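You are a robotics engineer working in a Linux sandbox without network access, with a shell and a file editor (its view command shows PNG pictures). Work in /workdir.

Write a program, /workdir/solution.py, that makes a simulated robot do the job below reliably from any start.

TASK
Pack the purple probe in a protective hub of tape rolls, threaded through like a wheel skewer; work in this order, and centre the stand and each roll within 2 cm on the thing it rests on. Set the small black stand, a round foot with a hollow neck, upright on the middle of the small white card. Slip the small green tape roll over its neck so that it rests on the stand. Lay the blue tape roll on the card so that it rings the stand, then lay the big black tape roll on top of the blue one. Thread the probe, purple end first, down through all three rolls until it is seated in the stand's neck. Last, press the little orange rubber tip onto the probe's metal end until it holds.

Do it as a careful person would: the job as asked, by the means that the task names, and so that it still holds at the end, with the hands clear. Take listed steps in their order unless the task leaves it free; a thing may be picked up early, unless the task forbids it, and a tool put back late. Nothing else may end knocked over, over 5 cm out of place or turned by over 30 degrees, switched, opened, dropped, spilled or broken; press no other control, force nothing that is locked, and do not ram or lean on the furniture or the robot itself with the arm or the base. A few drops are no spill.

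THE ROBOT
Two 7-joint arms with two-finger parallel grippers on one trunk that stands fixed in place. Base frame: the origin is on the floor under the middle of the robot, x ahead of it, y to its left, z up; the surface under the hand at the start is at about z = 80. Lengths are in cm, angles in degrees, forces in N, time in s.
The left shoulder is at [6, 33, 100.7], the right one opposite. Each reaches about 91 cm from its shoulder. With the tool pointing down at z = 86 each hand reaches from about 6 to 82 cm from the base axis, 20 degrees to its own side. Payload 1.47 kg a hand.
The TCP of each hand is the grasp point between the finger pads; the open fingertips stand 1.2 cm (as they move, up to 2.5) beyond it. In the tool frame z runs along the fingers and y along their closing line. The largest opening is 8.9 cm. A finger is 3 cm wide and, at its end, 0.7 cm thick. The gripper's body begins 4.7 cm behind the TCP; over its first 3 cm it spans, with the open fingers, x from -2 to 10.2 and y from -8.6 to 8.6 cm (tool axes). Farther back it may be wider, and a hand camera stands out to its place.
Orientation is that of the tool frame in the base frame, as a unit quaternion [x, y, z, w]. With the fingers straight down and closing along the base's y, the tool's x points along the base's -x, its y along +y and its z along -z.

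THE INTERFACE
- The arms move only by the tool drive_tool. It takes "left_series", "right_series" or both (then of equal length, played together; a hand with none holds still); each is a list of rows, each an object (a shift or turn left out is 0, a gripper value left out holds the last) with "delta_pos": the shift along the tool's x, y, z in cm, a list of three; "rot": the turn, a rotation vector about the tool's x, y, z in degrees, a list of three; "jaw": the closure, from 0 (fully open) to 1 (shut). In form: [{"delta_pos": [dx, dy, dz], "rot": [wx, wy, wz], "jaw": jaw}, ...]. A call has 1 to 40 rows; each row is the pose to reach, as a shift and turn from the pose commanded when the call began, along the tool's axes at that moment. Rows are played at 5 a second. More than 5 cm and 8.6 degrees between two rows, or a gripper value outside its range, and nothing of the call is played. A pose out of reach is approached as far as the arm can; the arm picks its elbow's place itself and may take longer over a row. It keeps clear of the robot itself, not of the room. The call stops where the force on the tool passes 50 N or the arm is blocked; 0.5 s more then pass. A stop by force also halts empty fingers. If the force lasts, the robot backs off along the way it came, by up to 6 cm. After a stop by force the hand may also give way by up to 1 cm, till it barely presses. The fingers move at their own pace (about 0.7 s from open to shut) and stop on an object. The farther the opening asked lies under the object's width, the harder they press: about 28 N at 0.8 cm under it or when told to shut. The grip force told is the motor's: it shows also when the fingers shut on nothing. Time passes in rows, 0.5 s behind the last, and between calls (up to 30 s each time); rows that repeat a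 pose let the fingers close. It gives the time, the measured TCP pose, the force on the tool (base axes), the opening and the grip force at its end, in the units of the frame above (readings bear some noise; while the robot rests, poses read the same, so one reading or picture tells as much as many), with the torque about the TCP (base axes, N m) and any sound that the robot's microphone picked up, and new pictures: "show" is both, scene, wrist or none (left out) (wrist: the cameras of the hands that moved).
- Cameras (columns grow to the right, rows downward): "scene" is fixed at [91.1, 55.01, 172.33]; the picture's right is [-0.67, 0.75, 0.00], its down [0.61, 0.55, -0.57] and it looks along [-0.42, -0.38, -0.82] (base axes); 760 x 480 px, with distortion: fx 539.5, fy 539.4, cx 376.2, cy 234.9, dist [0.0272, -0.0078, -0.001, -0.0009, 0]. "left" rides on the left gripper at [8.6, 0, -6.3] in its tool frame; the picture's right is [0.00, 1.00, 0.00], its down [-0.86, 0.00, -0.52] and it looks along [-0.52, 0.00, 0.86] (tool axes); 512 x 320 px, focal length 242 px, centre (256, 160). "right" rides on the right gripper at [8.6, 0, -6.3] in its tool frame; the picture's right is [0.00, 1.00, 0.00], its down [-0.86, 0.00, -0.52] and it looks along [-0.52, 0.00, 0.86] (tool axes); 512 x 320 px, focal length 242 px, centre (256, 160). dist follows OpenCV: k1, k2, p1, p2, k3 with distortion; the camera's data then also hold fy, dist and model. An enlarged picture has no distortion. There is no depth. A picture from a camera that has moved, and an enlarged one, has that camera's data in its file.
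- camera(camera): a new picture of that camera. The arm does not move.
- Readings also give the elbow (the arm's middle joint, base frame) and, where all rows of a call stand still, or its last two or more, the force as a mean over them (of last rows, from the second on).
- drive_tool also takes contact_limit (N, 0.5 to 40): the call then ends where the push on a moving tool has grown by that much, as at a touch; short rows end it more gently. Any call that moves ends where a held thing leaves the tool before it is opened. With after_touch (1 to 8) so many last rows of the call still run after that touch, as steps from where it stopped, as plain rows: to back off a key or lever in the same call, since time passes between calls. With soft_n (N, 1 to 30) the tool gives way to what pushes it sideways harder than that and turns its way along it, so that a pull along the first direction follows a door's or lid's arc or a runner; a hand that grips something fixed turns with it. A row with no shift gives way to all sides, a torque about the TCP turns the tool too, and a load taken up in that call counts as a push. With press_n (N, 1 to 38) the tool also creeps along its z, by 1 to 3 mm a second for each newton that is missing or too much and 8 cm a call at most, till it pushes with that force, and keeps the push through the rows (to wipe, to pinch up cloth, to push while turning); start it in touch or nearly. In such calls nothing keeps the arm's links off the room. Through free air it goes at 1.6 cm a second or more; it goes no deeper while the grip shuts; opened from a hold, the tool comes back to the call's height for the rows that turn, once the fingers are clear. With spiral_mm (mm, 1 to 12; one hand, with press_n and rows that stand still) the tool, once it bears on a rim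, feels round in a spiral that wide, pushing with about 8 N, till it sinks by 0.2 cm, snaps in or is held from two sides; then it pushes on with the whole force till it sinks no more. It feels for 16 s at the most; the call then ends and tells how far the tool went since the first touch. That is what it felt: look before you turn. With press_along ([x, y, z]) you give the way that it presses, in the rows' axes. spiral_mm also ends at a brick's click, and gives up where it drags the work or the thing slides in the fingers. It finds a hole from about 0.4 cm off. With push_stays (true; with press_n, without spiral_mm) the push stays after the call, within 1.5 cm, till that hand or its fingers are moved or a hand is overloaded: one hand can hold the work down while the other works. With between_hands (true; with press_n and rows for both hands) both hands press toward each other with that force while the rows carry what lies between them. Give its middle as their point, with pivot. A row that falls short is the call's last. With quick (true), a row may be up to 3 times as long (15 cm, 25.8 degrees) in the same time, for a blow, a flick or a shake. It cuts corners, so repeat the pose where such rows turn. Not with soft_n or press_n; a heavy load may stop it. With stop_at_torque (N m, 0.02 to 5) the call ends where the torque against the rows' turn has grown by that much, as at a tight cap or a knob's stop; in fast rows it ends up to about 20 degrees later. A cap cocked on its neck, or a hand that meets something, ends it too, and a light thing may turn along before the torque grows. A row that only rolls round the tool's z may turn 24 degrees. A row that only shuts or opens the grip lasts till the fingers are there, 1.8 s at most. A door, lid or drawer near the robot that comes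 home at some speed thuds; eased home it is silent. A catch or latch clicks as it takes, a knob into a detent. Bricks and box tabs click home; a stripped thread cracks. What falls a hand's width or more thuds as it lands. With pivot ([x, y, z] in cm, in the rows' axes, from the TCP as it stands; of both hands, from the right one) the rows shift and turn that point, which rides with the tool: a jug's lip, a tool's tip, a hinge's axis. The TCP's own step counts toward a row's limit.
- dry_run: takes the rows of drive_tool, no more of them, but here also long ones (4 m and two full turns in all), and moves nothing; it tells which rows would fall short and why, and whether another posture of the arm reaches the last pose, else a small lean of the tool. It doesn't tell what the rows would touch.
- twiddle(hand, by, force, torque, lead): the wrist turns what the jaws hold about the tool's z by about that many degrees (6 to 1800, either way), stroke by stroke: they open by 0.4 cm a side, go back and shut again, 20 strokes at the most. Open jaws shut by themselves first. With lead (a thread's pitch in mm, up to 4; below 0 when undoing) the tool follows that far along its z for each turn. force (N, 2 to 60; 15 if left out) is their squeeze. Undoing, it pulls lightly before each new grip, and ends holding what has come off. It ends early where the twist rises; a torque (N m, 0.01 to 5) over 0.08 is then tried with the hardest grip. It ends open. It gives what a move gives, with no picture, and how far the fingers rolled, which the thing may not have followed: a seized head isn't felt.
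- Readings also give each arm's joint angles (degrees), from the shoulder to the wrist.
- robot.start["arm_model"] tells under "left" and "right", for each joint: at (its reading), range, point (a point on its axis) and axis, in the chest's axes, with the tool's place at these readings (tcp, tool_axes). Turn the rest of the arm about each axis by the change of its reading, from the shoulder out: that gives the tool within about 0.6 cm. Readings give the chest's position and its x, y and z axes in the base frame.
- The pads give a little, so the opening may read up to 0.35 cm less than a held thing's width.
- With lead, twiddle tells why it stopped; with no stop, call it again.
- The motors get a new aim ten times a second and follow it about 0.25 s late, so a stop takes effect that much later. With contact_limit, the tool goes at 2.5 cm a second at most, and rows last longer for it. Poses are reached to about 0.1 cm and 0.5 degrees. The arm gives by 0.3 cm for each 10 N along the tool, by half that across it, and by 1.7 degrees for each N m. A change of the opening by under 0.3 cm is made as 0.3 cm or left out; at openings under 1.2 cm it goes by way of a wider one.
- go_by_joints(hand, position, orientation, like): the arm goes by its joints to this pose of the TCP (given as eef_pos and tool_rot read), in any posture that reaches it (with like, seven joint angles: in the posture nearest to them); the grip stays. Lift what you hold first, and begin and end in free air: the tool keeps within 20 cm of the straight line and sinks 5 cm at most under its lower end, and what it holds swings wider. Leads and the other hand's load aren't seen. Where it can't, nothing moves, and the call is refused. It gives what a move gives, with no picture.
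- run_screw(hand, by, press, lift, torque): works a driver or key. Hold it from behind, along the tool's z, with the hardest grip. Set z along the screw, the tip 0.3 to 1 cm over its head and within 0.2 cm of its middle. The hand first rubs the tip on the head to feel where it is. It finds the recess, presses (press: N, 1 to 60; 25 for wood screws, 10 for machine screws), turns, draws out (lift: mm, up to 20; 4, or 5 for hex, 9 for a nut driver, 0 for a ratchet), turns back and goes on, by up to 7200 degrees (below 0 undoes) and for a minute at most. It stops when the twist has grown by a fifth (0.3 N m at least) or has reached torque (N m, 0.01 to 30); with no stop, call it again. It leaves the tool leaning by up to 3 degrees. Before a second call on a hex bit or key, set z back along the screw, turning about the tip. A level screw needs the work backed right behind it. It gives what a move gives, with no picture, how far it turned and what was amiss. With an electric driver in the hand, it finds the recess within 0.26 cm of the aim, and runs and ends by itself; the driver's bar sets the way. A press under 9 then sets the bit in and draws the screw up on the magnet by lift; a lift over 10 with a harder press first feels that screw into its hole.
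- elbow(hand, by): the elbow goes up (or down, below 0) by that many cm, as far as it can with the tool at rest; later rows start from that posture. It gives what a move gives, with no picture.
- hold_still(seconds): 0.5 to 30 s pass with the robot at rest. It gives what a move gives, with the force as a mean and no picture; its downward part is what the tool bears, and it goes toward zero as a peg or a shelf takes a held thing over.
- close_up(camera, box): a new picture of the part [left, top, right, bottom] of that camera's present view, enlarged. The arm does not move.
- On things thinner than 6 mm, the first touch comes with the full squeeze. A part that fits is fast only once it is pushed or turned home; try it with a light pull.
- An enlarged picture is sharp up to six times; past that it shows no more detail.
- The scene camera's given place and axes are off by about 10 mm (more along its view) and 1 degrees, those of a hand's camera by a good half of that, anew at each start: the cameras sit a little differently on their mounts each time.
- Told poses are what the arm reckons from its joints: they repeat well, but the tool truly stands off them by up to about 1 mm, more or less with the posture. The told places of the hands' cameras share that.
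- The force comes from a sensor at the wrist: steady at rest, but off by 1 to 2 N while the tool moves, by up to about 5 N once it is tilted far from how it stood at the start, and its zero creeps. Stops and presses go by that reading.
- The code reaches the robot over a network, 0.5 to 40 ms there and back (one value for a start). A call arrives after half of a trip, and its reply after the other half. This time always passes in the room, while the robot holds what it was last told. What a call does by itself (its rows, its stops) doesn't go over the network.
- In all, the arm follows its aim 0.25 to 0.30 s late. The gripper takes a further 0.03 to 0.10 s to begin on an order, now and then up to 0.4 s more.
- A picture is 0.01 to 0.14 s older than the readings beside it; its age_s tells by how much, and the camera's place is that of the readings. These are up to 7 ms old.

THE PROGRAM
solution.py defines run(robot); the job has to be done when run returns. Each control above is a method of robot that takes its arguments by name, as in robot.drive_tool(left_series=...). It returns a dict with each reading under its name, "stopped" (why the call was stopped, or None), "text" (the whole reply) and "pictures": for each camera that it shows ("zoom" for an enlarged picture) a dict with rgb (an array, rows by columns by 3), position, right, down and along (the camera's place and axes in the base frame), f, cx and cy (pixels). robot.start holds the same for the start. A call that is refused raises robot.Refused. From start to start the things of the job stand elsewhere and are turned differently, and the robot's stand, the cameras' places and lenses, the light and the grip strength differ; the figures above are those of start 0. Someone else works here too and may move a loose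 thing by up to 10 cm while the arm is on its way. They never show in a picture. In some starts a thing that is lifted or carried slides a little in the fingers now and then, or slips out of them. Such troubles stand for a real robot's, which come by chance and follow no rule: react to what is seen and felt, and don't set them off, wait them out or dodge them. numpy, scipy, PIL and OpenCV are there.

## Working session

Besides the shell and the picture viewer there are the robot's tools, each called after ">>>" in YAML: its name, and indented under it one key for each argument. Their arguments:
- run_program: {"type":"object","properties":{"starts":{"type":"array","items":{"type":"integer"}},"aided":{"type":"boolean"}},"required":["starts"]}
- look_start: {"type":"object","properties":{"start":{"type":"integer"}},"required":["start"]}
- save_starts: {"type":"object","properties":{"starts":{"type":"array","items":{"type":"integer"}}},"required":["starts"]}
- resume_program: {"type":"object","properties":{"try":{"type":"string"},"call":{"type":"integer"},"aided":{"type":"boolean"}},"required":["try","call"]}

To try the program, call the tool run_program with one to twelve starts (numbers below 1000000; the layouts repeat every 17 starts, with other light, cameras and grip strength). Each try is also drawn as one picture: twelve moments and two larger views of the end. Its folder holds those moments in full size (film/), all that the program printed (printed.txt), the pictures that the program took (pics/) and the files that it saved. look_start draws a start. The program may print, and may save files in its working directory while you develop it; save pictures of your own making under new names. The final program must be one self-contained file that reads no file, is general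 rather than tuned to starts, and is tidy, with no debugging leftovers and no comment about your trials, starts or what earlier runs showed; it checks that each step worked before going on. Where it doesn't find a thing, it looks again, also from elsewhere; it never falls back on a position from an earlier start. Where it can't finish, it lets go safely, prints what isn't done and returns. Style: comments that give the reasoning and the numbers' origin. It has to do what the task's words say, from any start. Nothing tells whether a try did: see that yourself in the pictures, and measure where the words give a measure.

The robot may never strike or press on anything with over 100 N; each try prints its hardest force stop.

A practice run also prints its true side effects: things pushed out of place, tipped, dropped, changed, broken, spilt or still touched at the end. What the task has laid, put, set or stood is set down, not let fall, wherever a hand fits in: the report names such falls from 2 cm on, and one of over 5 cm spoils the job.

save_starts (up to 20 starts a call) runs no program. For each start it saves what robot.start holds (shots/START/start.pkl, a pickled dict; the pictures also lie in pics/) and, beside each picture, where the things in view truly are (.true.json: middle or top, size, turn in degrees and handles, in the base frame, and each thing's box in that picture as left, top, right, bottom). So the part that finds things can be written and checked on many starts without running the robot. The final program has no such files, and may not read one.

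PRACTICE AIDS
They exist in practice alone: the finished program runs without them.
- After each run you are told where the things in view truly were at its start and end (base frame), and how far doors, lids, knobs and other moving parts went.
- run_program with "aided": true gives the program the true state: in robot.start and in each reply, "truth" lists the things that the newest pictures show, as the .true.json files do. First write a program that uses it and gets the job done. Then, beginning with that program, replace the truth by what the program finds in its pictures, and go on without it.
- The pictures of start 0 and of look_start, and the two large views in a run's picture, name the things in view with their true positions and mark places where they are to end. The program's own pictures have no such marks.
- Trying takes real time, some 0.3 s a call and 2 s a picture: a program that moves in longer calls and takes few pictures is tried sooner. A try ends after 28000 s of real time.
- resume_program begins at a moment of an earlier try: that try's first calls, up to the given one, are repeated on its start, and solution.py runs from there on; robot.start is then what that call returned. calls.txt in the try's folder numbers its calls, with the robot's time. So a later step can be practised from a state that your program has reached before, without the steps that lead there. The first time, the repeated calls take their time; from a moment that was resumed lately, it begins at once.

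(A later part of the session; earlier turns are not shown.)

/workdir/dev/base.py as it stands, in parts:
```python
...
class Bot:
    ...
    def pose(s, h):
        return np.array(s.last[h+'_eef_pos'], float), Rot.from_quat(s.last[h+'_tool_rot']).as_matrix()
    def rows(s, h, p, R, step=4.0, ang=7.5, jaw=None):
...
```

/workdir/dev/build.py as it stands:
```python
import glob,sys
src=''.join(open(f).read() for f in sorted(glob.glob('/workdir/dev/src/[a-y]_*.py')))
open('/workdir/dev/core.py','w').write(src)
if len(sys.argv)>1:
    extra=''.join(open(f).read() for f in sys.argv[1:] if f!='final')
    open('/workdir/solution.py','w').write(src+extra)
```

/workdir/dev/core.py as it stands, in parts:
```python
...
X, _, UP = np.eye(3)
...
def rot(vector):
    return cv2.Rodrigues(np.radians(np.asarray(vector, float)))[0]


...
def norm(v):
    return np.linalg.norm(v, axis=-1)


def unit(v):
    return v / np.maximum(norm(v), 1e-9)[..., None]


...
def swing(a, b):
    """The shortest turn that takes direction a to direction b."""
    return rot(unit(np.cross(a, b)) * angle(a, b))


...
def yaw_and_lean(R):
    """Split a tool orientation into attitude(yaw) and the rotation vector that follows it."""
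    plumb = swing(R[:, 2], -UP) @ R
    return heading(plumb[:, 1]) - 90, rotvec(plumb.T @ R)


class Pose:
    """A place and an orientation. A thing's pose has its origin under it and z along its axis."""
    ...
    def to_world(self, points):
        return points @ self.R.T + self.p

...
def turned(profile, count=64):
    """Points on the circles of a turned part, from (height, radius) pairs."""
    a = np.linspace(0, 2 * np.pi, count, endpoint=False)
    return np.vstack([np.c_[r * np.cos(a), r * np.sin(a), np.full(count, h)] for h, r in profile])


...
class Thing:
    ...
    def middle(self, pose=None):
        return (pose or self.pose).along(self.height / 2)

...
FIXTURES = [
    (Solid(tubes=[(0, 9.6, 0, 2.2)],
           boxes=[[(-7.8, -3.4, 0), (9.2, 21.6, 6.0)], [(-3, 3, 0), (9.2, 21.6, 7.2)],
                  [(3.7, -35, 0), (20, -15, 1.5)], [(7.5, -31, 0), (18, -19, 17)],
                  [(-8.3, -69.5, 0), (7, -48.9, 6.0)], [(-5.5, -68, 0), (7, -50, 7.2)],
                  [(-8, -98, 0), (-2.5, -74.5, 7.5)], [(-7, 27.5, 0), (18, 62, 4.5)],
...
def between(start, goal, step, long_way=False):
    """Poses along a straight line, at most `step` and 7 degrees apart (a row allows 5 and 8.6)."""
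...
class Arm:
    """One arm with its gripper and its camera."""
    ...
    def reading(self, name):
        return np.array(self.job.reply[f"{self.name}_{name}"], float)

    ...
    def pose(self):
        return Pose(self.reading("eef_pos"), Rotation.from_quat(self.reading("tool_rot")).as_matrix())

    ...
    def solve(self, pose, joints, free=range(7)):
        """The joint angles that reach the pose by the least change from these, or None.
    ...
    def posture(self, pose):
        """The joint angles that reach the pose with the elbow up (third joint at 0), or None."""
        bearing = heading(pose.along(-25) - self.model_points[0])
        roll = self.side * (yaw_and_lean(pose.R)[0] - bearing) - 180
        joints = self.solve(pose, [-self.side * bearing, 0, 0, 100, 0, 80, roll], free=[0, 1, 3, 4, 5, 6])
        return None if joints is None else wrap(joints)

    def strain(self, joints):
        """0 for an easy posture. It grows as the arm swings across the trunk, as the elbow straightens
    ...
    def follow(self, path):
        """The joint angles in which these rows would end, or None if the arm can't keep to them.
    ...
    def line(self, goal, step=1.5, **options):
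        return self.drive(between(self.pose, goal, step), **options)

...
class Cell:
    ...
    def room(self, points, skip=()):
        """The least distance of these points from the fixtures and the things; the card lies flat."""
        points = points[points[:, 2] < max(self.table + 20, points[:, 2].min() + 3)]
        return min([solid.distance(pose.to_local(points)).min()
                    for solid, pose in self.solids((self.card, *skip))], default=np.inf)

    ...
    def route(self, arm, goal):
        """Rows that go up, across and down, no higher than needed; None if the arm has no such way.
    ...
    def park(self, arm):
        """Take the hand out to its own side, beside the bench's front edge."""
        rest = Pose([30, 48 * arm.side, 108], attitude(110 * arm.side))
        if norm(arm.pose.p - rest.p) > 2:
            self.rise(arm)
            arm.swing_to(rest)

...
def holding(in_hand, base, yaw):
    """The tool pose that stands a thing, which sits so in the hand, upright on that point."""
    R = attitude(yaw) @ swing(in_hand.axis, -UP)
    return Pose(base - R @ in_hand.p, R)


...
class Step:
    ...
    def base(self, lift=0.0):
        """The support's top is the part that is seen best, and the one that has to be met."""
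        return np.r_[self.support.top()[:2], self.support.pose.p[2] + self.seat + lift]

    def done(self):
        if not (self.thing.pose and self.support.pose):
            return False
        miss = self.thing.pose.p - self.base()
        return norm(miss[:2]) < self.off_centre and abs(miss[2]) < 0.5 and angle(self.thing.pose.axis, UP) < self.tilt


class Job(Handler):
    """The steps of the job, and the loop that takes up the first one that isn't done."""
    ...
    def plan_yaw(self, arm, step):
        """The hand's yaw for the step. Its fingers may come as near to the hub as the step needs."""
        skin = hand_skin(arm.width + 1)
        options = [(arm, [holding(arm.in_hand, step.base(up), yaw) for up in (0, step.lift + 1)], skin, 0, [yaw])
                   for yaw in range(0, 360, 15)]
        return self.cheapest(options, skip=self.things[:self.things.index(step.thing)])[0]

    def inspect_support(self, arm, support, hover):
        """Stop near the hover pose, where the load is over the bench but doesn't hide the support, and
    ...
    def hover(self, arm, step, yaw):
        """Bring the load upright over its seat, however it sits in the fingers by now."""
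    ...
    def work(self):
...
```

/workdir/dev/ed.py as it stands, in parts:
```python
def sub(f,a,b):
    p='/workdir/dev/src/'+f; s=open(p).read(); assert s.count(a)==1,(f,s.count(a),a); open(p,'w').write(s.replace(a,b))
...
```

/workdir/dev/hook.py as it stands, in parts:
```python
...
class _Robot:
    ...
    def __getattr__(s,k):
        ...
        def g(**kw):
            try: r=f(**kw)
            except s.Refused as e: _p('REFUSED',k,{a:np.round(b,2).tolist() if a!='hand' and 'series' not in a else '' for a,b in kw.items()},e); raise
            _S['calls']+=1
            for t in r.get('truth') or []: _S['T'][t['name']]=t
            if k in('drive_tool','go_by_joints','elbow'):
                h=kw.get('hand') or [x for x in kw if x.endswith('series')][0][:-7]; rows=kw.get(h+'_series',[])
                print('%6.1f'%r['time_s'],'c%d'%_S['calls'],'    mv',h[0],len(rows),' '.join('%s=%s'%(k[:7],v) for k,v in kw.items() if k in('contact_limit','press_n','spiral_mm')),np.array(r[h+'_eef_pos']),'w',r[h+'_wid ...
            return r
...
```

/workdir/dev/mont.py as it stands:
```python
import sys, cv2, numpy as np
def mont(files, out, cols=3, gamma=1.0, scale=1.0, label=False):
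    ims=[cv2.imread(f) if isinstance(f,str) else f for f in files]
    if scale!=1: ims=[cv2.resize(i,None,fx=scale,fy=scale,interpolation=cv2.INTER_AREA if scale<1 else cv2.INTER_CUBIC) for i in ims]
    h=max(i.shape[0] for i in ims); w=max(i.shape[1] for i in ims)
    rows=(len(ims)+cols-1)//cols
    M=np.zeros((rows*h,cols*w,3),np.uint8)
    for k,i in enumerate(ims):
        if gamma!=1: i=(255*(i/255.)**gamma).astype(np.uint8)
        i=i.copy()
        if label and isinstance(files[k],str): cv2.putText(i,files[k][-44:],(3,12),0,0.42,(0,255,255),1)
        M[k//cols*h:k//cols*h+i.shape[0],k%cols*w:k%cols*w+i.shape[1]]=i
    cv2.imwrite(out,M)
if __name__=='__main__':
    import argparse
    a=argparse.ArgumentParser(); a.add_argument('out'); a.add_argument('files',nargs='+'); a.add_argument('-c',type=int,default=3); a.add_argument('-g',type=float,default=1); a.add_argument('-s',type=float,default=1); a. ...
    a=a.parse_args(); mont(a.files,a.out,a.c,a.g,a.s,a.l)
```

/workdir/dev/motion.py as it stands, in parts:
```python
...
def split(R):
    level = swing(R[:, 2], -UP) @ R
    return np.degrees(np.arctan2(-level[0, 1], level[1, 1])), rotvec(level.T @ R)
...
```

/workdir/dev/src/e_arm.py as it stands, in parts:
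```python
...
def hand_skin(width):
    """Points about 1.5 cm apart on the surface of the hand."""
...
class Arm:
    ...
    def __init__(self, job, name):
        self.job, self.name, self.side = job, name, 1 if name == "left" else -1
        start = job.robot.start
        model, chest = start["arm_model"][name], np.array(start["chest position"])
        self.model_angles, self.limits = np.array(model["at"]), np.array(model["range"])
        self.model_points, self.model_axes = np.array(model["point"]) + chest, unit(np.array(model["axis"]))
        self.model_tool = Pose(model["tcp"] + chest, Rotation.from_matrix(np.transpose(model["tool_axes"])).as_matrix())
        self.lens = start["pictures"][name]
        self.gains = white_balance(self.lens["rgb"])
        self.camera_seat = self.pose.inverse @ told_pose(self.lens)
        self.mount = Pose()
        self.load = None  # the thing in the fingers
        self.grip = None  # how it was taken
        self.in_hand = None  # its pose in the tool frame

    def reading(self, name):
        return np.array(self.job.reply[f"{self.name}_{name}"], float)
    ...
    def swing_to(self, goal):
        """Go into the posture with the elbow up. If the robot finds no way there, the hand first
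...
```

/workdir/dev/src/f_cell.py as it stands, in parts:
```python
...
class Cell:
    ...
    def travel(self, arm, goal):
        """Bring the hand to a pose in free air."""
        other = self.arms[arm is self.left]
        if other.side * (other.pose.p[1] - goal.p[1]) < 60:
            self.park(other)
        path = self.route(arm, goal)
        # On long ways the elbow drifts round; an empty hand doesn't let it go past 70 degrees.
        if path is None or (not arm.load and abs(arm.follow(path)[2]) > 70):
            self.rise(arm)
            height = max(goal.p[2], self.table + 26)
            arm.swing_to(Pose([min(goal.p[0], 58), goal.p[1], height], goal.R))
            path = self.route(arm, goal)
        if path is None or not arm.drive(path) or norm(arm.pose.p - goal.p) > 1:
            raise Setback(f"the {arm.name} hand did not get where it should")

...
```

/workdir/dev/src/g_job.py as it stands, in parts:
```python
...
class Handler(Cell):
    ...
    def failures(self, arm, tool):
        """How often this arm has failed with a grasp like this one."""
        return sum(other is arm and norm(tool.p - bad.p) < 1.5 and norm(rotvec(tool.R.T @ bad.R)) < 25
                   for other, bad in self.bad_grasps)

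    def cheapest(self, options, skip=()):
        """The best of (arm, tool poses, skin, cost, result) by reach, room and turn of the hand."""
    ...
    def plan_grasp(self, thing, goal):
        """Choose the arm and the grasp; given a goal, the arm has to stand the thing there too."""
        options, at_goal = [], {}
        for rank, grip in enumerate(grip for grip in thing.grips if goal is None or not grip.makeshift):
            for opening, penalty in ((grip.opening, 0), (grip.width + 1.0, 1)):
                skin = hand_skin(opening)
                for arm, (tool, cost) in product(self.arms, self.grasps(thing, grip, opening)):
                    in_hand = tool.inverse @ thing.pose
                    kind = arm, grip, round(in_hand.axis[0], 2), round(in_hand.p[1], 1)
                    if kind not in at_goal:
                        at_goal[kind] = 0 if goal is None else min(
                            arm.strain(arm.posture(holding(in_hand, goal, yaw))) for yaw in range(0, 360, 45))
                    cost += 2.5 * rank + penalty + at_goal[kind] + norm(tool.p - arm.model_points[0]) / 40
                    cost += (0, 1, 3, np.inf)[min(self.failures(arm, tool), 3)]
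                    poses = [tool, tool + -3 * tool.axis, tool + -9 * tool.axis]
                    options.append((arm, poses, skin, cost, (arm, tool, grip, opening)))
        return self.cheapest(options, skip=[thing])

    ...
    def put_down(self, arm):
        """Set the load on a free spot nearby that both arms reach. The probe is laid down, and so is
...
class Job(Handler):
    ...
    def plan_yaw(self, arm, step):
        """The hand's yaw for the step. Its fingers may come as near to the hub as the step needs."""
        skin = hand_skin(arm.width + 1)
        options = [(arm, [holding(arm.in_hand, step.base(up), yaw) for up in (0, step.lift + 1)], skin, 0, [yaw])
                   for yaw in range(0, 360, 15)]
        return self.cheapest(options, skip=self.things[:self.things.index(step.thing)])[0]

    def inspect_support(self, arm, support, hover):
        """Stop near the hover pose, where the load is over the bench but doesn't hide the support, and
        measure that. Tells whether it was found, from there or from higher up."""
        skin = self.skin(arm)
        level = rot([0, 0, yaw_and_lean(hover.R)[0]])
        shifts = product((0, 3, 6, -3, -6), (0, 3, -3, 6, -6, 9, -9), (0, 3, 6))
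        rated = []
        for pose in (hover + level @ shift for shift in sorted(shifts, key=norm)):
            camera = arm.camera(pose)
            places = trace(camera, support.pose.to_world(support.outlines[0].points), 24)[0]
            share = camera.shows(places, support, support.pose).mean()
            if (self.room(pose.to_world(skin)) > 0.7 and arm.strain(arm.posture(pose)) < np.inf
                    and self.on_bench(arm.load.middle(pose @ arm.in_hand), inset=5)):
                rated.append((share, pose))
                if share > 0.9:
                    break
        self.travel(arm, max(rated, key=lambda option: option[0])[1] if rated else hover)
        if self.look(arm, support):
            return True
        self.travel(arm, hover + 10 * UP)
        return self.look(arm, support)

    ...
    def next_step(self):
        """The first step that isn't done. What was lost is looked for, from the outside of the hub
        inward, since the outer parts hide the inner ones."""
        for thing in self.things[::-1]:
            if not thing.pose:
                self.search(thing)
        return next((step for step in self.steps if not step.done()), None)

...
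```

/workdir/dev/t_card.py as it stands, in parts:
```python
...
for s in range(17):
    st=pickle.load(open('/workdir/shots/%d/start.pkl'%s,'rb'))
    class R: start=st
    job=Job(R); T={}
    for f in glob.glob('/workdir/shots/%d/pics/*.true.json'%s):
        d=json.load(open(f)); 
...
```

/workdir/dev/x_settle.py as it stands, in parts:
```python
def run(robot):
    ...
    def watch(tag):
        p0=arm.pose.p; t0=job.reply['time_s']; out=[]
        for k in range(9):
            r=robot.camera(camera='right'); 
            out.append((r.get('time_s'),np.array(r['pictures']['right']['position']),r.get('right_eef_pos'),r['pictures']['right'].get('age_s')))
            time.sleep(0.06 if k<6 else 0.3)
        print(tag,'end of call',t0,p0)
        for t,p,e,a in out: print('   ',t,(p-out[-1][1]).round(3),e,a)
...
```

```bash
cd /workdir; cat dev/t_goes.py | head -40; python3 dev/build.py; cat > dev/t165.py <<'EOF'
import sys,pickle,numpy as np
sys.path.insert(0,'/workdir/dev')
from core import *
np.set_printoptions(suppress=True,precision=2,linewidth=200)
def load(run,call):
    class R:
        class Refused(Exception): pass
    r=R(); r.start=pickle.load(open('/workdir/runs/%s/start.pkl'%run,'rb'))
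    job=Job(r); d=pickle.load(open('/workdir/runs/%s/state_c%03d.pkl'%(run,call),'rb')); Q=lambda t: None if t is None else Pose(*t)
    job.reply=d['reply']; job.table=d['table']; job.knob=d['knob']; job.fixtures=[(so,po+d['knob']) for so,po in FIXTURES]
    for t,p in zip(job.things,d['things']): t.pose=Q(p)
    for a,(m,l,g,k) in zip(job.arms,d['arms']): a.mount,a.in_hand,a.load=Q(m),Q(g),{t.name:t for t in job.things}.get(l); a.grip=a.load.grips[k] if a.load else None
    return job
if __name__=='__main__':
    job=load('049_start165',133); arm=job.left; step=job.steps[4]
    print(arm.limits)
    for yaw in range(0,360,15):
        h=holding(arm.in_hand,step.base(step.lift),yaw); j=arm.posture(h)
        r=job.route(arm,h)
        print(yaw,h.p,j,'%.2f'%arm.strain(j),None if r is None else (len(r),arm.follow(r)))
    def tr(a,g): 
        print('goal',g.p,a.posture(g),a.strain(a.posture(g)),job.route(a,g) is not None)
        g2=Pose([g.p[0],g.p[1],106],g.R); print(a.posture(g2))
        j=a.reading('joint angles')
        for p in between(a.pose+15*UP,g,2.5):
            j=a.solve(p,j); print(j)
        raise SystemExit
    job.travel=tr
    job.inspect_support(arm,step.support,holding(arm.in_hand,step.base(step.lift),30))
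EOF
python3 dev/t165.py; grep -c "" runs/049_start165/log.txt; sed -n 930,976p runs/049_start165/log.txt | sed 's/  */ /g' | cut -c1-200
```

```text
from tools import *
import re,os
np.set_printoptions(suppress=True,precision=2,linewidth=200,floatmode='fixed',sign=' ')
tip,probe=BY['rubber tip'],BY['probe']
def vec(s): return np.array(s.split(),float)
for d in sys.argv[1:]:
    run=os.path.basename(d); L=open(d+'/log.txt').read().split('\n'); F=fits(run)
    best={}
    for f in F:
        if f['who'] in('look_in_hand','sight_probe') and (f['n'] not in best or f['q']>best[f['n']]['q']): best[f['n']]=f
    prev=None; inh=None; pr=None; out=[]
    for i,l in enumerate(L):
        m=re.search(r'fit v(\d+) (look_in_hand rubber|sight_probe)',l)
        if m:
            n=int(m[1]); f=best[n]
            if m[2]=='sight_probe': pr=Pose(*f['pose'])
            else: v=load_view(run,n); inh=v.tool.inverse@Pose(*f['pose']); R=v.tool.R; arm=v.arm[0]
        m=re.search(r'mv (.) \d+ (contact=14)? *\[(.*?)\]',l)
        if m:
            p=vec(m[3])
            if m[2] and pr is not None and prev is not None:
                mouth=p+R@inh.p; miss=mouth-pr.along(12.8); lev=rot([0,0,yaw_and_lean(R)[0]])
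                hit=miss[2]<-0.55
                print(run,arm,'lean %2.0f'%angle(R[:,2],-UP),'drift',((p-prev)@lev)[:2],'miss',(miss@lev),'HIT' if hit else '')
            prev=p
[[-175.  175.]
 [-116.  118.]
 [-175.  175.]
 [  -3.  181.]
 [-175.  175.]
 [ -95.  178.]
 [-175.  175.]]
0 [52.09 12.93 96.24] None inf None
15 [52.02 13.49 96.24] None inf None
30 [51.8  14.01 96.24] [   3.32   55.87    0.     52.82   43.62  130.79 -136.6 ] 0.24 (25, array([ -20.15,   65.08,   51.88,   56.3 ,   12.6 ,  119.75, -117.87]))
45 [51.46 14.46 96.24] [  -0.48   41.58    0.     77.57   47.86  116.17 -137.  ] 0.23 (26, array([ -34.36,   54.18,   53.29,   80.5 ,   20.35,  101.01, -118.19]))
60 [51.01 14.8  96.24] [  -3.61   30.33    0.     96.26   54.61  103.75 -136.5 ] 0.21 (27, array([ -46.15,   44.03,   55.88,   99.36,   29.99,   85.53, -120.24]))
75 [50.49 15.02 96.24] [  -5.56   19.56    0.    112.99   62.99   92.09 -136.34] 0.21 (28, array([ -56.62,   32.94,   59.79,  115.45,   43.5 ,   73.22, -124.67]))
90 [49.94 15.09 96.24] [  -5.65    9.04    0.    127.79   73.49   80.68 -136.38] 0.21 (30, array([ -64.77,   18.26,   63.65,  128.98,   63.41,   67.15, -131.81]))
105 [49.38 15.02 96.24] [  -2.93   -1.36    0.    140.72   86.86   68.6  -136.83] 0.22 (31, array([ -60.93,   -2.81,   57.58,  140.77,   87.99,   70.74, -136.9 ]))
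120 [48.86 14.8  96.24] [   4.    -10.78    0.    150.5   104.6    54.54 -138.86] 0.40 (33, array([ -46.06,  -16.93,   47.77,  151.36,  108.26,   66.  , -135.51]))
135 [48.41 14.46 96.24] [  14.48  -17.04    0.    155.05  129.74   38.9  -147.25] 1.60 (35, array([ -34.24,  -26.83,   47.59,  157.7 ,  129.9 ,   53.38, -133.51]))
150 [48.07 14.01 96.24] [ 16.39   5.3    0.   166.15 -14.46 -63.64   2.22] 16.69 (36, array([ -32.06,  -36.08,   59.08,  157.9 ,  153.63,   38.68, -131.51]))
165 [47.85 13.49 96.24] [  28.04  -18.69    0.    154.92 -154.66   30.11  161.79] 4.32 (38, array([ -38.3 ,  -50.76,   76.14,  152.18,  170.16,   22.81, -120.49]))
180 [47.78 12.93 96.24] [  37.63  -15.84    0.    154.48 -121.83   43.08  143.79] 1.09 None
195 [47.85 12.38 96.24] [ 47.49  -8.35   0.   148.2  -99.14  58.66 137.96] 0.29 None
210 [48.07 11.85 96.24] [ 53.16   1.48   0.   137.39 -82.84  72.05 136.64] 0.22 None
225 [48.41 11.41 96.24] [ 55.09  11.85   0.   124.08 -70.38  83.88 136.41] 0.21 None
240 [48.86 11.06 96.24] [ 54.31  22.48   0.   108.57 -60.48  95.24 136.34] 0.21 (52, array([-62.09, -88.48,  88.01, 113.22,  18.18,  66.42,  80.38]))
255 [49.38 10.85 96.24] [ 51.98  33.38   0.    91.31 -52.61 107.08 136.6 ] 0.22 (50, array([-75.43, -74.95,  96.96,  95.82,   2.97,  83.45,  96.52]))
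270 [49.94 10.78 96.24] [ 48.62  45.09   0.    71.6  -46.38 119.86 137.04] 0.23 (52, array([-94.19, -65.61, 113.36,  75.19,  -7.52, 103.54, 110.  ]))
285 [50.49 10.85 96.24] [ 44.75  61.28   0.    43.26 -43.41 135.82 135.59] 0.79 (54, array([ 34.09,  64.83,  30.93,  40.44, -64.45, 144.79, 142.25]))
300 [51.01 11.06 96.24] None inf None
315 [51.46 11.41 96.24] None inf None
330 [51.8  11.85 96.24] None inf None
345 [52.02 12.38 96.24] None inf None
goal [54.   22.21 96.24] [  -4.36   69.58    0.     28.42   43.99  143.62 -133.68] 3.26010790634329 False
None
[  14.51   33.95   49.71   80.55  -37.93   72.9  -109.93]
[  10.74   34.19   50.89   80.01  -32.95   75.6  -112.59]
[   7.15   34.75   51.81   79.22  -28.33   78.55 -115.02]
[   3.74   35.64   52.47   78.16  -24.07   81.74 -117.21]
[   0.56   36.85   52.87   76.84  -20.18   85.15 -119.14]
[  -2.4    38.38   53.04   75.25  -16.63   88.74 -120.81]
[  -5.14   40.23   52.98   73.4   -13.38   92.51 -122.22]
[  -7.88   42.18   52.91   71.55  -10.25   96.21 -123.53]
[ -10.16   44.64   52.49   69.14   -7.54  100.28 -124.42]
[ -12.21   47.4    51.94   66.36   -5.01  104.5  -125.04]
[ -14.04   50.47   51.31   63.19   -2.61  108.87 -125.37]
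[ -15.63   53.86   50.64   59.56   -0.31  113.4  -125.4 ]
[ -16.97   57.59   49.96   55.36    1.97  118.14 -125.06]
[ -18.     61.74   49.33   50.41    4.29  123.14 -124.3 ]
[ -18.07   66.95   48.79   43.12    6.87  129.1  -122.51]
[ -17.4    73.11   48.68   33.64    9.65  135.84 -119.97]
1019
1276.9 c630 fit v217 examine probe q 0.58 [51.42 -7.35 80.79] tilt 89.9 moved [-0.01 -0. -0.01] 
1276.9 c630 agree 0.80
1276.9 c630 agree 0.80
1276.9 c630 agree 0.66
1276.9 c630 agree 0.63
1276.9 c630 -> True
1276.9 c630 > pick probe 
1276.9 c630 > plan_grasp probe 
1276.9 c630 grasp left [ 46.86 -10. 82.99] 30.1469380089637 [ -0. -18. -0.] 8.1 4.0 cpu 0.2
1291.6 c631 mv r 4 [ 40.28 0.3 106. ] w 2.84 F [ 0.9 -0.4 -0.2] J [ 49 -13 10 126 -44 58 41] 
1295.1 c632 mv r 0 [ 30.03 -48.02 107.97] w 2.84 F [ 0.6 -0.8 0.1] J [ -30 -38 -1 132 -1 86 -101] 
1301.3 c633 mv l 28 [ 44.67 -11.22 90.95] w 3.2 F [-0.4 0.3 -0.1] J [ 15 35 51 94 -47 72 -69] 
1302.4 c634 mv l 2 [ 44.67 -11.22 90.95] w 4.0 F [-0.4 0.4 -0.1] J [ 15 35 51 94 -47 72 -69] 
1302.4 c635 fit v218 confirm probe q 0.96 [48.12 -9.04 80.79] tilt 90.0 moved [-0.03 0.22 -0. ] 
1302.4 c635 fit v218 confirm probe q 0.95 [48.48 -8.86 80.43] tilt 91.3 moved [ 0.33 0.39 -0.36] 
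1305.9 c636 mv l 6 contact=5 [ 46.01 -10.34 86.01] w 4.0 F [-0.5 0.5 -0.2] J [ 15 38 48 97 -51 65 -68] 
1305.9 c637 fit v219 confirm probe q 0.99 [48.09 -9.07 80.79] tilt 90.0 moved [-0.03 -0.03 -0. ] 
1305.9 c637 fit v219 confirm probe q 0.97 [48.27 -8.99 80.66] tilt 90.5 moved [ 0.15 0.05 -0.13] 
1305.9 c637 > grab left probe 
1309.8 c638 mv l 15 contact=5 [46.77 -9.77 82.94] w 4.0 F [-0.8 0.4 -0.1] J [ 16 41 46 97 -54 63 -66] 
1311.2 c639 mv l 2 [46.77 -9.77 82.94] w 1.56 F [-0.9 0.2 -0.2] J [ 16 41 46 97 -54 63 -66] 
1312.7 c640 mv l 5 [46.83 -9.79 83.94] w 1.56 F [-0.6 0.3 -0.8] J [ 16 40 46 97 -53 64 -67] 
1312.7 c640 -> True
1312.7 c640 > set_down left 
1312.7 c640 > plan_yaw left 
1312.7 c640 -> 30
1312.7 c640 > inspect_support left stand 
1319.5 c641 mv l 27 [53.83 22.34 96.18] w 1.56 F [ 0. 1. -0.8] J [ -21 74 57 38 4 134 -118] 
1319.5 c642 fit v220 confirm stand q 0.96 [49.87 12.92 82.8 ] tilt 0.0 moved [-0.07 -0.01 -0. ] 
1319.5 c642 fit v220 confirm stand q 0.94 [49.89 12.97 82.77] tilt 1.7 moved [-0.05 0.04 -0.04] 
1322.0 c643 mv l 8 [51.76 13.97 96.26] w 1.56 F [-0.4 0.9 -0.7] J [ -22 68 58 57 8 119 -115] 
1322.0 c644 fit v221 look_in_hand probe q 0.93 [49.77 12.79 94.54] tilt 1.4 moved [-0.12 -0.11 -0.23] 
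1323.4 c645 mv l 3 [51.86 14.17 96.43] w 1.56 F [-0.1 0.9 -1. ] J [ -22 68 58 56 9 120 -114] 
1330.5 c646 mv l 37 contact=3.0 [51.86 14.03 88.69] w 1.56 F [-0.4 0.8 0.2] J [ -22 74 55 57 5 115 -120] stopped in row 33 (left hand): TOUCH; the commanded 
1330.5 c646 > release left
1331.7 c647 mv l 2 [51.86 14.02 88.68] w 3.2 F [-0.2 0.9 -0.2] J [ -21 74 55 56 4 116 -120] 
1332.9 c648 mv l 8 [54.74 15.79 89.67] w 3.2 F [-0.2 1.1 -0.4] J [ -8 85 54 22 4 133 -119] 
1332.9 c649 fit v222 confirm probe q 0.79 [49.77 12.76 87.25] tilt 0.0 moved [-0.07 -0.07 -0. ] 
1332.9 c649 fit v222 confirm probe q 0.78 [49.77 12.76 87.25] tilt 0.0 moved [-0.47 -0.07 -0. ] 
1332.9 c649 fit v222 confirm probe q 0.79 [49.77 12.76 87.25] tilt 0.0 moved [-0.26 -0.41 -0. ] 
1332.9 c649 fit v222 confirm probe q 0.79 [49.77 12.76 87.25] tilt 0.0 moved [ 0.13 -0.41 -0. ] 
1332.9 c649 fit v222 confirm probe q 0.79 [49.77 12.76 87.25] tilt 0.0 moved [ 0.33 -0.06 -0. ] 
1332.9 c649 fit v222 confirm probe q 0.78 [49.77 12.76 87.25] tilt 0.0 moved [ 0.13 0.28 -0. ] 
1332.9 c649 fit v222 confirm probe q 0.80 [49.77 12.76 87.25] tilt 0.0 moved [-0.26 0.28 -0. ] 
1332.9 c649 fit v222 confirm probe q 0.88 [49.66 12.75 87.17] tilt 1.0 moved [-0.18 -0.08 -0.09] 
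1332.9 c649 > pick rubber tip 
1332.9 c649 > plan_grasp rubber tip 
```

```bash
cd /workdir; ls dev dev/src shots | head -120; head -30 dev/t_margin.py; cat dev/ed.py; nproc
```

```text
dev:
__pycache__
base.py
build.py
core.py
counter
drop.json
ed.py
ends.py
final_cfae.py
hook.py
lg.sh
mont.py
motion.py
rect.py
refit.py
sheet.py
show.py
src
src_016
t165.py
t_cal.py
t_cal2.py
t_cal3.py
t_card.py
t_edge.py
t_face.py
t_face2.py
t_face3.py
t_goes.py
t_goes2.py
t_margin.py
t_mix.py
t_plan.py
t_seed.py
t_state.py
t_tip.py
t_tip2.py
t_tipfit.py
t_tipshade.py
t_tmp.py
t_w.py
tools.py
x_1.py
x_drop.py
x_land.py
x_noise.py
x_peck.py
x_res.py
x_settle.py
x_twist.py

dev/src:
a_geometry.py
b_things.py
c_vision.py
d_spot.py
e_arm.py
f_cell.py
g_job.py

shots:
0
1
10
11
12
13
14
15
16
2
3
4
5
6
7
8
9
import glob,pickle,collections,sys,numpy as np
res=collections.defaultdict(list)
for run in sorted(sum((glob.glob('/workdir/runs/%s*'%a) for a in sys.argv[1:]),[])):
    best={}; log=open(run+'/log.txt').read()
    first=min(int(l.split('fit v')[1].split()[0]) for l in log[log.index('> pick'):].splitlines() if 'fit v' in l)
    for f in pickle.load(open(run+'/fits.pkl','rb')):
        if f['who'] in('confirm','look_in_hand','sight_probe','card_edges'):
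            k=f['n'],f['name'],f['who']+('' if f['n']>=first else ' (survey)'); best[k]=max(best.get(k,0),f['q'])
    for (n,name,who),q in best.items(): res[who,name].append((round(q,2),run[-3:]+':%d'%n))
for k in sorted(res):
    L=sorted(res[k]); print('%-22s %-11s'%k,len(L),'med',L[len(L)//2][0],' '.join('%.2f@%s'%x for x in L[:5]))
def sub(f,a,b):
    p='/workdir/dev/src/'+f; s=open(p).read(); assert s.count(a)==1,(f,s.count(a),a); open(p,'w').write(s.replace(a,b))
def between(f,a,b,new):
    p='/workdir/dev/src/'+f; s=open(p).read(); assert s.count(a)==1,(f,a); i=s.index(a); j=s.index(b,i); open(p,'w').write(s[:i]+new+s[j:])
2
```

```bash
cd /workdir; cat dev/tools.py | head -50; ls shots/0 shots/0/pics; python3 - <<'EOF'
import json,glob
for n in range(17):
    T={}
    for f in glob.glob('shots/%d/pics/*.true.json'%n):
        d=json.load(open(f)); d=d['things'] if isinstance(d,dict) and 'things' in d else d
        for t in d: T[t['name']]=t
    if n==0: print(T['touch probe'],T.keys())
    print(n,' '.join('%s %s'%(k.split()[0][:5],T[k]['centre'][:2]) for k in ['test log card','probe stand','insulating tape','masking tape','duct tape','touch probe','rubber tip'] if k in T),T.get('touch probe',{}).get('turn'))
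EOF
grep -h "knob" runs/04[0-6]*/log.txt | sed 's/.*knob//' | sort | awk 'NR%6==0' | head -20
```

```text
import sys; sys.path.insert(0,'/workdir/dev')
from core import *
import pickle, json, glob
from mont import mont
NAMES=dict(zip(['card','stand','green roll','blue roll','black roll','probe','rubber tip'],['test log card','probe stand','insulating tape','masking tape','duct tape','touch probe','rubber tip']))
def truth_pose(th,T):
    t=T[NAMES[th.name]]; c=np.array(t['centre'],float)
    if th.name=='probe' and t['tilt']>60: R=swing(UP,-X)
    else: R=rot([0,0,t['yaw'] if th.name=='card' else 0])
    return Pose(c-R[:,2]*th.height/2,R)
def overlay(view,items,zoom=2,gamma=0.7,reach=0.1,crop=True):
    im=np.clip(view.rgb[:,:,::-1],0,255); im=(255*(im/255)**gamma).astype(np.uint8)
    allp=np.vstack([view.project(p.to_world(o.points)) for th,p in items for o in th.outlines])
    if crop:
        c=(allp.min(0)+allp.max(0))/2; h=max((allp.max(0)-allp.min(0)).max()*0.58,8); zoom=200/h
        M=np.array([[zoom,0,200-zoom*c[0]],[0,zoom,200-zoom*c[1]]]); size=(400,400)
    else:
        M=np.array([[zoom,0,0],[0,zoom,0.]]); size=tuple(int(v) for v in view.size*zoom)
    im=cv2.warpAffine(im,M,size,flags=cv2.INTER_CUBIC)
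    for th,p in items:
        for o in th.outlines:
            pl,n=trace(view,p.to_world(o.points)); ok=view.shows(pl,th,p)&(p.to_local(pl)[:,2]>o.root)
            for u,k in zip(view.project(pl)@M[:,:2].T+M[:,2],ok):
                if abs(u).max()<5000: cv2.circle(im,(int(u[0]*16),int(u[1]*16)),14,(0,255,255) if k else (0,0,255),-1,cv2.LINE_AA,4)
    return im
def label(im,*lines):
    for i,s in enumerate(lines): cv2.putText(im,s,(3,13+14*i),0,0.43,(0,0,0),3); cv2.putText(im,s,(3,13+14*i),0,0.43,(255,255,255),1)
    return im

def load_view(run,n):
    d=pickle.load(open('/workdir/runs/%s/v%03d.pkl'%(run,n),'rb'))
    R=d['pose'][1]
    pic=dict(rgb=d['rgb'],f=d['f'],cx=d['c'][0],cy=d['c'][1],position=d['pose'][0],right=R[:,0],down=R[:,1],along=R[:,2])
    bl=[(Solid(boxes=b,tubes=t),Pose(p,R_)) for b,t,p,R_ in d['blockers']]
    v=View(pic,d['gains'],Pose(),bl); v.T=d['T']; v.tool=Pose(*d['tool']); v.width=d['width']; v.n=n; v.arm=d['arm']
    return v
def own(v,things):
    """swap pickled solids for the things' own ones"""
    out=[]
    for s,p in v.blockers:
        for th in things:
            if len(s.boxes)==len(th.solid.boxes) and (not s.tubes and not th.solid.tubes or s.tubes and th.solid.tubes and abs(s.tubes[0][1]-th.solid.tubes[0][1])<(0.7 if th.name in('rubber tip','probe') else 0.05) and abs(s.tubes[0][3]-th.solid.tubes[0][3])<0.02): s=th.solid
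        out.append((s,p))
    v.blockers=out; return v
THINGS=make_things(); BY={t.name:t for t in THINGS}
def fits(run): return pickle.load(open('/workdir/runs/%s/fits.pkl'%run,'rb'))
def sheet(ims,cols,out='/workdir/pics/a.png'):
    h=max(i.shape[0] for i in ims); w=max(i.shape[1] for i in ims)
    M=np.zeros(((len(ims)+cols-1)//cols*h,cols*w,3),np.uint8)
    for k,i in enumerate(ims): M[k//cols*h:k//cols*h+i.shape[0],k%cols*w:k%cols*w+i.shape[1]]=i
shots/0:
pics
start.pkl

shots/0/pics:
000_left.json
000_left.png
000_left.true.json
000_right.json
000_right.png
000_right.true.json
000_scene.json
000_scene.png
000_scene.true.json
{'name': 'touch probe', 'centre': [45.6, -10.0, 80.8], 'size': [1.6, 1.6, 12.8], 'yaw': -90.0, 'tilt': 90, 'foot_top_z': [80.0, 81.6], 'box': [68, 116, 102, 185]} dict_keys(['probe stand', 'test log card', 'insulating tape', 'masking tape', 'duct tape', 'touch probe', 'probe stand well', 'rubber tip', 'meter switch', 'log button'])
0 test [55.7, 7.7] probe [69.8, 9.5] insul [49.7, 24.5] maski [60.2, 51.9] duct [45.9, -38.3] touch [45.6, -10.0] rubbe [63.0, -2.0] None
1 test [47.8, -10.4] probe [57.3, 3.0] insul [38.9, 8.6] maski [51.0, 20.3] duct [49.0, -53.9] touch [40.6, -20.0] rubbe [58.0, -12.0] None
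2 test [44.8, 9.5] probe [72.5, 26.4] insul [62.5, 11.2] maski [49.4, 27.8] duct [45.7, -44.0] touch [45.6, -10.0] rubbe [63.0, -2.0] None
3 test [39.9, -3.5] probe [61.9, 7.3] insul [38.7, 9.3] maski [54.2, 35.9] duct [43.7, -39.3] touch [40.6, -15.0] rubbe [58.0, -7.0] None
4 test [46.6, 4.4] probe [63.0, 12.7] insul [55.6, 28.4] maski [49.6, 43.9] duct [48.5, -19.3] touch [40.6, -10.0] rubbe [58.0, -2.0] None
5 test [51.6, 3.2] probe [69.5, -1.4] insul [62.0, 26.2] maski [47.5, 18.0] duct [47.7, -31.5] touch [45.6, -20.0] rubbe [63.0, -12.0] None
6 test [44.3, -7.4] probe [66.1, 2.2] insul [48.5, 12.3] maski [50.6, 27.4] duct [38.9, -46.9] touch [40.6, -15.0] rubbe [58.0, -7.0] None
7 test [41.4, -2.7] probe [62.0, 6.7] insul [46.2, 16.0] maski [44.0, 35.7] duct [50.1, -46.1] touch [40.6, -20.0] rubbe [58.0, -12.0] None
8 test [56.0, 23.0] probe [75.1, -7.0] insul [56.2, 12.5] maski [51.2, 43.7] duct [53.8, -44.5] touch [50.6, -10.0] rubbe [68.0, -2.0] None
9 test [44.8, 9.9] probe [66.8, 2.8] insul [53.6, 37.5] maski [38.4, 48.5] duct [50.0, -43.6] touch [40.6, -15.0] rubbe [58.0, -7.0] None
10 test [50.0, 6.7] probe [69.1, -4.1] insul [61.0, 24.1] maski [60.4, 39.8] duct [45.3, -28.6] touch [45.6, -10.0] rubbe [63.0, -2.0] None
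11 test [49.3, 12.9] probe [65.4, 11.2] insul [51.7, 27.4] maski [54.6, 41.7] duct [43.0, -26.0] touch [45.6, -15.0] rubbe [63.0, -7.0] None
12 test [49.8, 12.8] probe [67.3, 3.0] insul [65.0, 15.6] maski [53.7, 50.0] duct [54.4, -41.6] touch [50.6, -15.0] rubbe [68.0, -7.0] None
13 test [53.0, -4.8] probe [71.5, -0.3] insul [57.2, 11.3] maski [57.5, 42.7] duct [56.7, -39.1] touch [45.6, -20.0] rubbe [63.0, -12.0] None
14 test [47.1, 4.8] probe [70.4, 4.5] insul [57.9, 17.4] maski [54.3, 32.1] duct [52.1, -36.7] touch [45.6, -15.0] rubbe [63.0, -7.0] None
15 test [50.7, 18.1] probe [76.4, 7.5] insul [48.9, 3.0] maski [58.4, 36.5] duct [59.9, -44.7] touch [50.6, -15.0] rubbe [68.0, -7.0] None
16 test [54.2, 17.6] probe [75.1, 5.5] insul [64.6, 42.5] maski [68.7, 19.9] duct [53.0, -44.6] touch [50.6, -10.0] rubbe [68.0, -2.0] None
 [69.29 24.72 79.97]
 [69.34 24.73 79.98]
 [69.73 35.42 80.  ]
 [73.88 34.38 80.  ]
 [74.18 34.74 80.04]
 [74.98 29.89 80.  ]
 [79.05 34.32 80.  ]
 [79.2  34.75 80.  ]
```

```bash
cd /workdir; cat > dev/kin.py <<'EOF'
"""Kinematic dry run of the planner with perfect perception."""
import os; os.environ['OMP_NUM_THREADS']='1'; os.environ['OPENBLAS_NUM_THREADS']='1'
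import sys,json,glob,pickle,time,io,contextlib
sys.path.insert(0,'/workdir/dev')
import core
from core import *
np.set_printoptions(suppress=True,precision=1,linewidth=200)
NAMES=dict(zip(['card','stand','green roll','blue roll','black roll','probe','rubber tip'],['test log card','probe stand','insulating tape','masking tape','duct tape','touch probe','rubber tip']))
class R:
    class Refused(Exception): pass
def put(arm,j,pose):
    r=arm.job.reply; r[arm.name+'_joint angles']=j; r[arm.name+'_eef_pos']=pose.p; r[arm.name+'_tool_rot']=Rotation.from_matrix(pose.R).as_quat()
def drive(arm,path,**o):
    j=arm.reading('joint angles'); here=arm.pose
    if len(path)==1: path=path*1
    for p in path:
        k=arm.solve(p,j)
        if arm.strain(k)==np.inf:
            import traceback
            arm.job.notes.append('short:'+'/'.join(f.name for f in traceback.extract_stack()[-4:-1])); break
        j,here=k,p
    put(arm,j,here); return True
def by_joints(arm,goal,like=None):
    j=arm.posture(goal) if like is None else arm.solve(goal,like)
    if arm.strain(j)==np.inf or j[3]<15: arm.job.notes.append('refused'); return False
    put(arm,j,goal); return True
def jaw(arm,w): arm.job.reply[arm.name+'_width']=w if w else arm.job.gw
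def feel(arm,goal,force):
    if arm.load: arm.line(goal+1.2*UP); return True
    arm.line(goal); return False
Arm.drive,Arm.by_joints,Arm.jaw,Arm.feel=drive,by_joints,jaw,feel
class K(Job):
    def survey(s): pass
    def look(s,arm,thing):
        if thing in s.moves and not any(st.thing is thing and st.done() for st in s.steps): thing.pose=s.moves.pop(thing)
        return True
    def confirm(s,*a): return True
    def look_in_hand(s,arm): return True
    def grab(s,arm,thing,grip,tool):
        s.gw=grip.width; return super().grab(arm,thing,grip,tool)
    def release(s,arm):
        t=arm.load; super().release(arm); s.true[t]=t.pose
    def search(s,t): t.pose=s.true[t]
    def press_on(s,arm,step):
        yaw=s.plan_yaw(arm,step); s.hover(arm,step,yaw); arm.line(holding(arm.in_hand,step.base(),yaw)); s.release(arm)
def make(n,seed,spread=10):
    rng=np.random.default_rng(seed*17+n)
    r=R(); r.start=pickle.load(open('/workdir/shots/%d/start.pkl'%n,'rb')); job=K(r); job.reply=dict(r.start); job.notes=[]; job.moves={}
    T={}
    for f in glob.glob('/workdir/shots/%d/pics/*.true.json'%n):
        d=json.load(open(f)); d=d['things'] if isinstance(d,dict) and 'things' in d else d
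        for t in d: T[t['name']]=t
    job.knob=np.r_[np.array(T['touch probe']['centre'][:2])+[28.6,44.7],80]; job.fixtures=[(so,po+job.knob) for so,po in FIXTURES]
    for th in job.things:
        t=T[NAMES[th.name]]; c=np.array(t['centre'],float)
        if th.name=='probe': Rm=swing(UP,-X); th.pose=Pose(c-Rm[:,2]*th.height/2,Rm)
        else: th.pose=Pose([*c[:2],80],rot([0,0,t['yaw'] if th.name=='card' else 0]))
    for th in job.things:
        if seed and rng.random()<0.6:
            for _ in range(30):
                d=rot([0,0,rng.uniform(0,360)])@X*rng.uniform(0,spread); turn=rot([0,0,rng.uniform(-180,180) if rng.random()<0.5 else 0])
                m=th.middle(); p=Pose(m+d+turn@(th.pose.p-m),turn@th.pose.R); pts=p.to_world(th.points)
                big=np.vstack([pts,p.p+turned([(0.5,7)])]) if th is job.card else pts
                if job.room(big,[th])>1 and pts[:,0].min()>job.knob[0]-36 and (th is job.card or norm((th.middle(p)-job.card.pose.p)[:2])>8+max(th.radius,th.height/2)): th.pose=p; break
    job.true={t:t.pose for t in job.things}
    for a in job.arms: job.park(a)
    return job
if __name__=='__main__':
    for seed in range(int(sys.argv[1]),int(sys.argv[2])):
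        for n in range(17):
            job=make(n,seed); out=io.StringIO(); t=time.time()
            with contextlib.redirect_stdout(out):
                try: job.work()
                except Exception as e: print('STUCK',repr(e))
            bad=[l for l in out.getvalue().splitlines() if not l.endswith(': done')]
            import collections
            if bad or job.notes: print(n,seed,dict(collections.Counter(bad)),dict(collections.Counter(job.notes)),flush=True)
        print('seed',seed,'through',flush=True)
EOF
time timeout 550 python3 dev/kin.py 0 2
```

```text
0 0 {} {'short:release/back_off/line': 1}
2 0 {} {'short:release/back_off/line': 1, 'short:travel/park/rise': 1}
3 0 {} {'short:release/back_off/line': 1, 'short:travel/park/rise': 1}
6 0 {} {'short:release/back_off/line': 1, 'short:travel/park/rise': 1}
8 0 {} {'short:release/back_off/line': 1}
11 0 {} {'short:release/back_off/line': 1, 'short:travel/park/rise': 1}
12 0 {} {'short:release/back_off/line': 1, 'short:travel/park/rise': 1}
13 0 {} {'short:release/back_off/line': 1}
14 0 {} {'short:release/back_off/line': 1, 'short:travel/park/rise': 1}
15 0 {} {'short:travel/park/rise': 1}
seed 0 through
3 1 {} {'short:release/back_off/line': 1, 'short:travel/park/rise': 1}
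8 1 {'lay the black roll on the blue one: not yet': 1} {}
11 1 {} {'short:release/back_off/line': 1, 'short:travel/park/rise': 1}
12 1 {} {'short:release/back_off/line': 2}
13 1 {} {'short:release/back_off/line': 1}
14 1 {} {'short:release/back_off/line': 1, 'short:travel/park/rise': 1}
seed 1 through
real	7m30.390s
user	7m25.464s
sys	0m0.298s
```

```bash
cd /workdir/dev; python3 - <<'EOF'
from ed import *
sub('f_cell.py','''            height = max(goal.p[2], self.table + 26)
            arm.swing_to(Pose([min(goal.p[0], 58), goal.p[1], height], goal.R))
''','''            # The arm reaches less far up there than at the goal, so it may have to come in nearer.
            over = Pose([min(goal.p[0], 58), goal.p[1], max(goal.p[2], self.table + 26)], goal.R)
            inward = unit((arm.model_points[0] - over.p) * [1, 1, 0])
            arm.swing_to(min((over + back * inward for back in (0, 4, 8, 12)),
                             key=lambda pose: max(arm.strain(arm.posture(pose)), 2)))
''')
sub('g_job.py','''        """The hand's yaw for the step. Its fingers may come as near to the hub as the step needs."""
        skin = hand_skin(arm.width + 1)
        options = [(arm, [holding(arm.in_hand, step.base(up), yaw) for up in (0, step.lift + 1)], skin, 0, [yaw])
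                   for yaw in range(0, 360, 15)]
        return self.cheapest(options, skip=self.things[:self.things.index(step.thing)])[0]
''','''        """The hand's yaw for the step, if possible with reach to spare for drawing back afterward.
        Its fingers may come as near to the hub as the step needs."""
        skin, options = hand_skin(arm.width + 1), []
        for yaw in range(0, 360, 15):
            seated, lifted = (holding(arm.in_hand, step.base(up), yaw) for up in (0, step.lift + 1))
            cost = min(arm.strain(arm.posture(seated + -9 * seated.axis)), 2)
            options.append((arm, [seated, lifted], skin, cost, [yaw]))
        return self.cheapest(options, skip=self.things[:self.things.index(step.thing)])[0]
''')
sub('g_job.py','''        skin = self.skin(arm)
        level = rot([0, 0, yaw_and_lean(hover.R)[0]])
''','''        skin, most_strain = self.skin(arm), arm.strain(arm.posture(hover)) + 1
        level = rot([0, 0, yaw_and_lean(hover.R)[0]])
''')
sub('g_job.py','''arm.strain(arm.posture(pose)) < np.inf
                    and self.on_bench''','''arm.strain(arm.posture(pose)) < most_strain
                    and self.on_bench''')
sub('e_arm.py','''        self.in_hand = None  # its pose in the tool frame
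''','''        self.in_hand = None  # its pose in the tool frame
        self.given_up = []  # each load that it had to put down again
''')
sub('g_job.py','''                    cost += (0, 1, 3, np.inf)[min(self.failures(arm, tool), 3)]
''','''                    cost += (0, 1, 3, np.inf)[min(self.failures(arm, tool), 3)] + 2 * arm.given_up.count(thing)
''')
sub('g_job.py','''                    if arm.load:
                        self.put_down(arm)
                step = self.next_step()''','''                    if arm.load:
                        arm.given_up.append(arm.load)
                        self.put_down(arm)
                step = self.next_step()''')
EOF
cd ..; python3 dev/build.py; (timeout 3000 python3 dev/kin.py 0 5 > /tmp/k0.txt 2>&1 &) ; (timeout 3000 python3 dev/kin.py 5 10 > /tmp/k1.txt 2>&1 &) ; sleep 570; cat /tmp/k0.txt /tmp/k1.txt
```

```text
8 0 {} {'short:release/back_off/line': 1}
15 0 {} {'short:travel/park/rise': 1}
seed 0 through
8 1 {'lay the black roll on the blue one: not yet': 1} {}
12 1 {} {'short:release/back_off/line': 1}
seed 1 through
8 5 {} {'short:release/back_off/line': 1, 'short:travel/park/rise': 1}
15 5 {} {'short:travel/park/rise': 2}
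16 5 {} {'short:travel/park/rise': 1}
seed 5 through
8 6 {} {'short:release/back_off/line': 1}
15 6 {} {'short:travel/park/rise': 2}
seed 6 through
```

```bash
cd /workdir; sleep 560; cat /tmp/k0.txt /tmp/k1.txt
```

```text
8 0 {} {'short:release/back_off/line': 1}
15 0 {} {'short:travel/park/rise': 1}
seed 0 through
8 1 {'lay the black roll on the blue one: not yet': 1} {}
12 1 {} {'short:release/back_off/line': 1}
seed 1 through
8 2 {} {'short:release/back_off/line': 1}
15 2 {} {'short:travel/park/rise': 1}
seed 2 through
1 3 {'seat the probe in the neck: not yet': 1} {}
8 3 {'lay the black roll on the blue one: not yet': 1} {}
seed 3 through
8 4 {} {'short:release/back_off/line': 1}
seed 4 through
8 5 {} {'short:release/back_off/line': 1, 'short:travel/park/rise': 1}
15 5 {} {'short:travel/park/rise': 2}
16 5 {} {'short:travel/park/rise': 1}
seed 5 through
8 6 {} {'short:release/back_off/line': 1}
15 6 {} {'short:travel/park/rise': 2}
seed 6 through
8 7 {'lay the black roll on the blue one: not yet': 1} {}
11 7 {} {'short:travel/park/rise': 1}
13 7 {} {'short:travel/park/rise': 1, 'short:inspect_support/travel/rise': 1}
16 7 {'lay the black roll on the blue one: not yet': 1} {}
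seed 7 through
8 8 {} {'short:release/back_off/line': 1}
seed 8 through
8 9 {'lay the black roll on the blue one: not yet': 1} {}
15 9 {} {'short:release/back_off/line': 1}
seed 9 through
```

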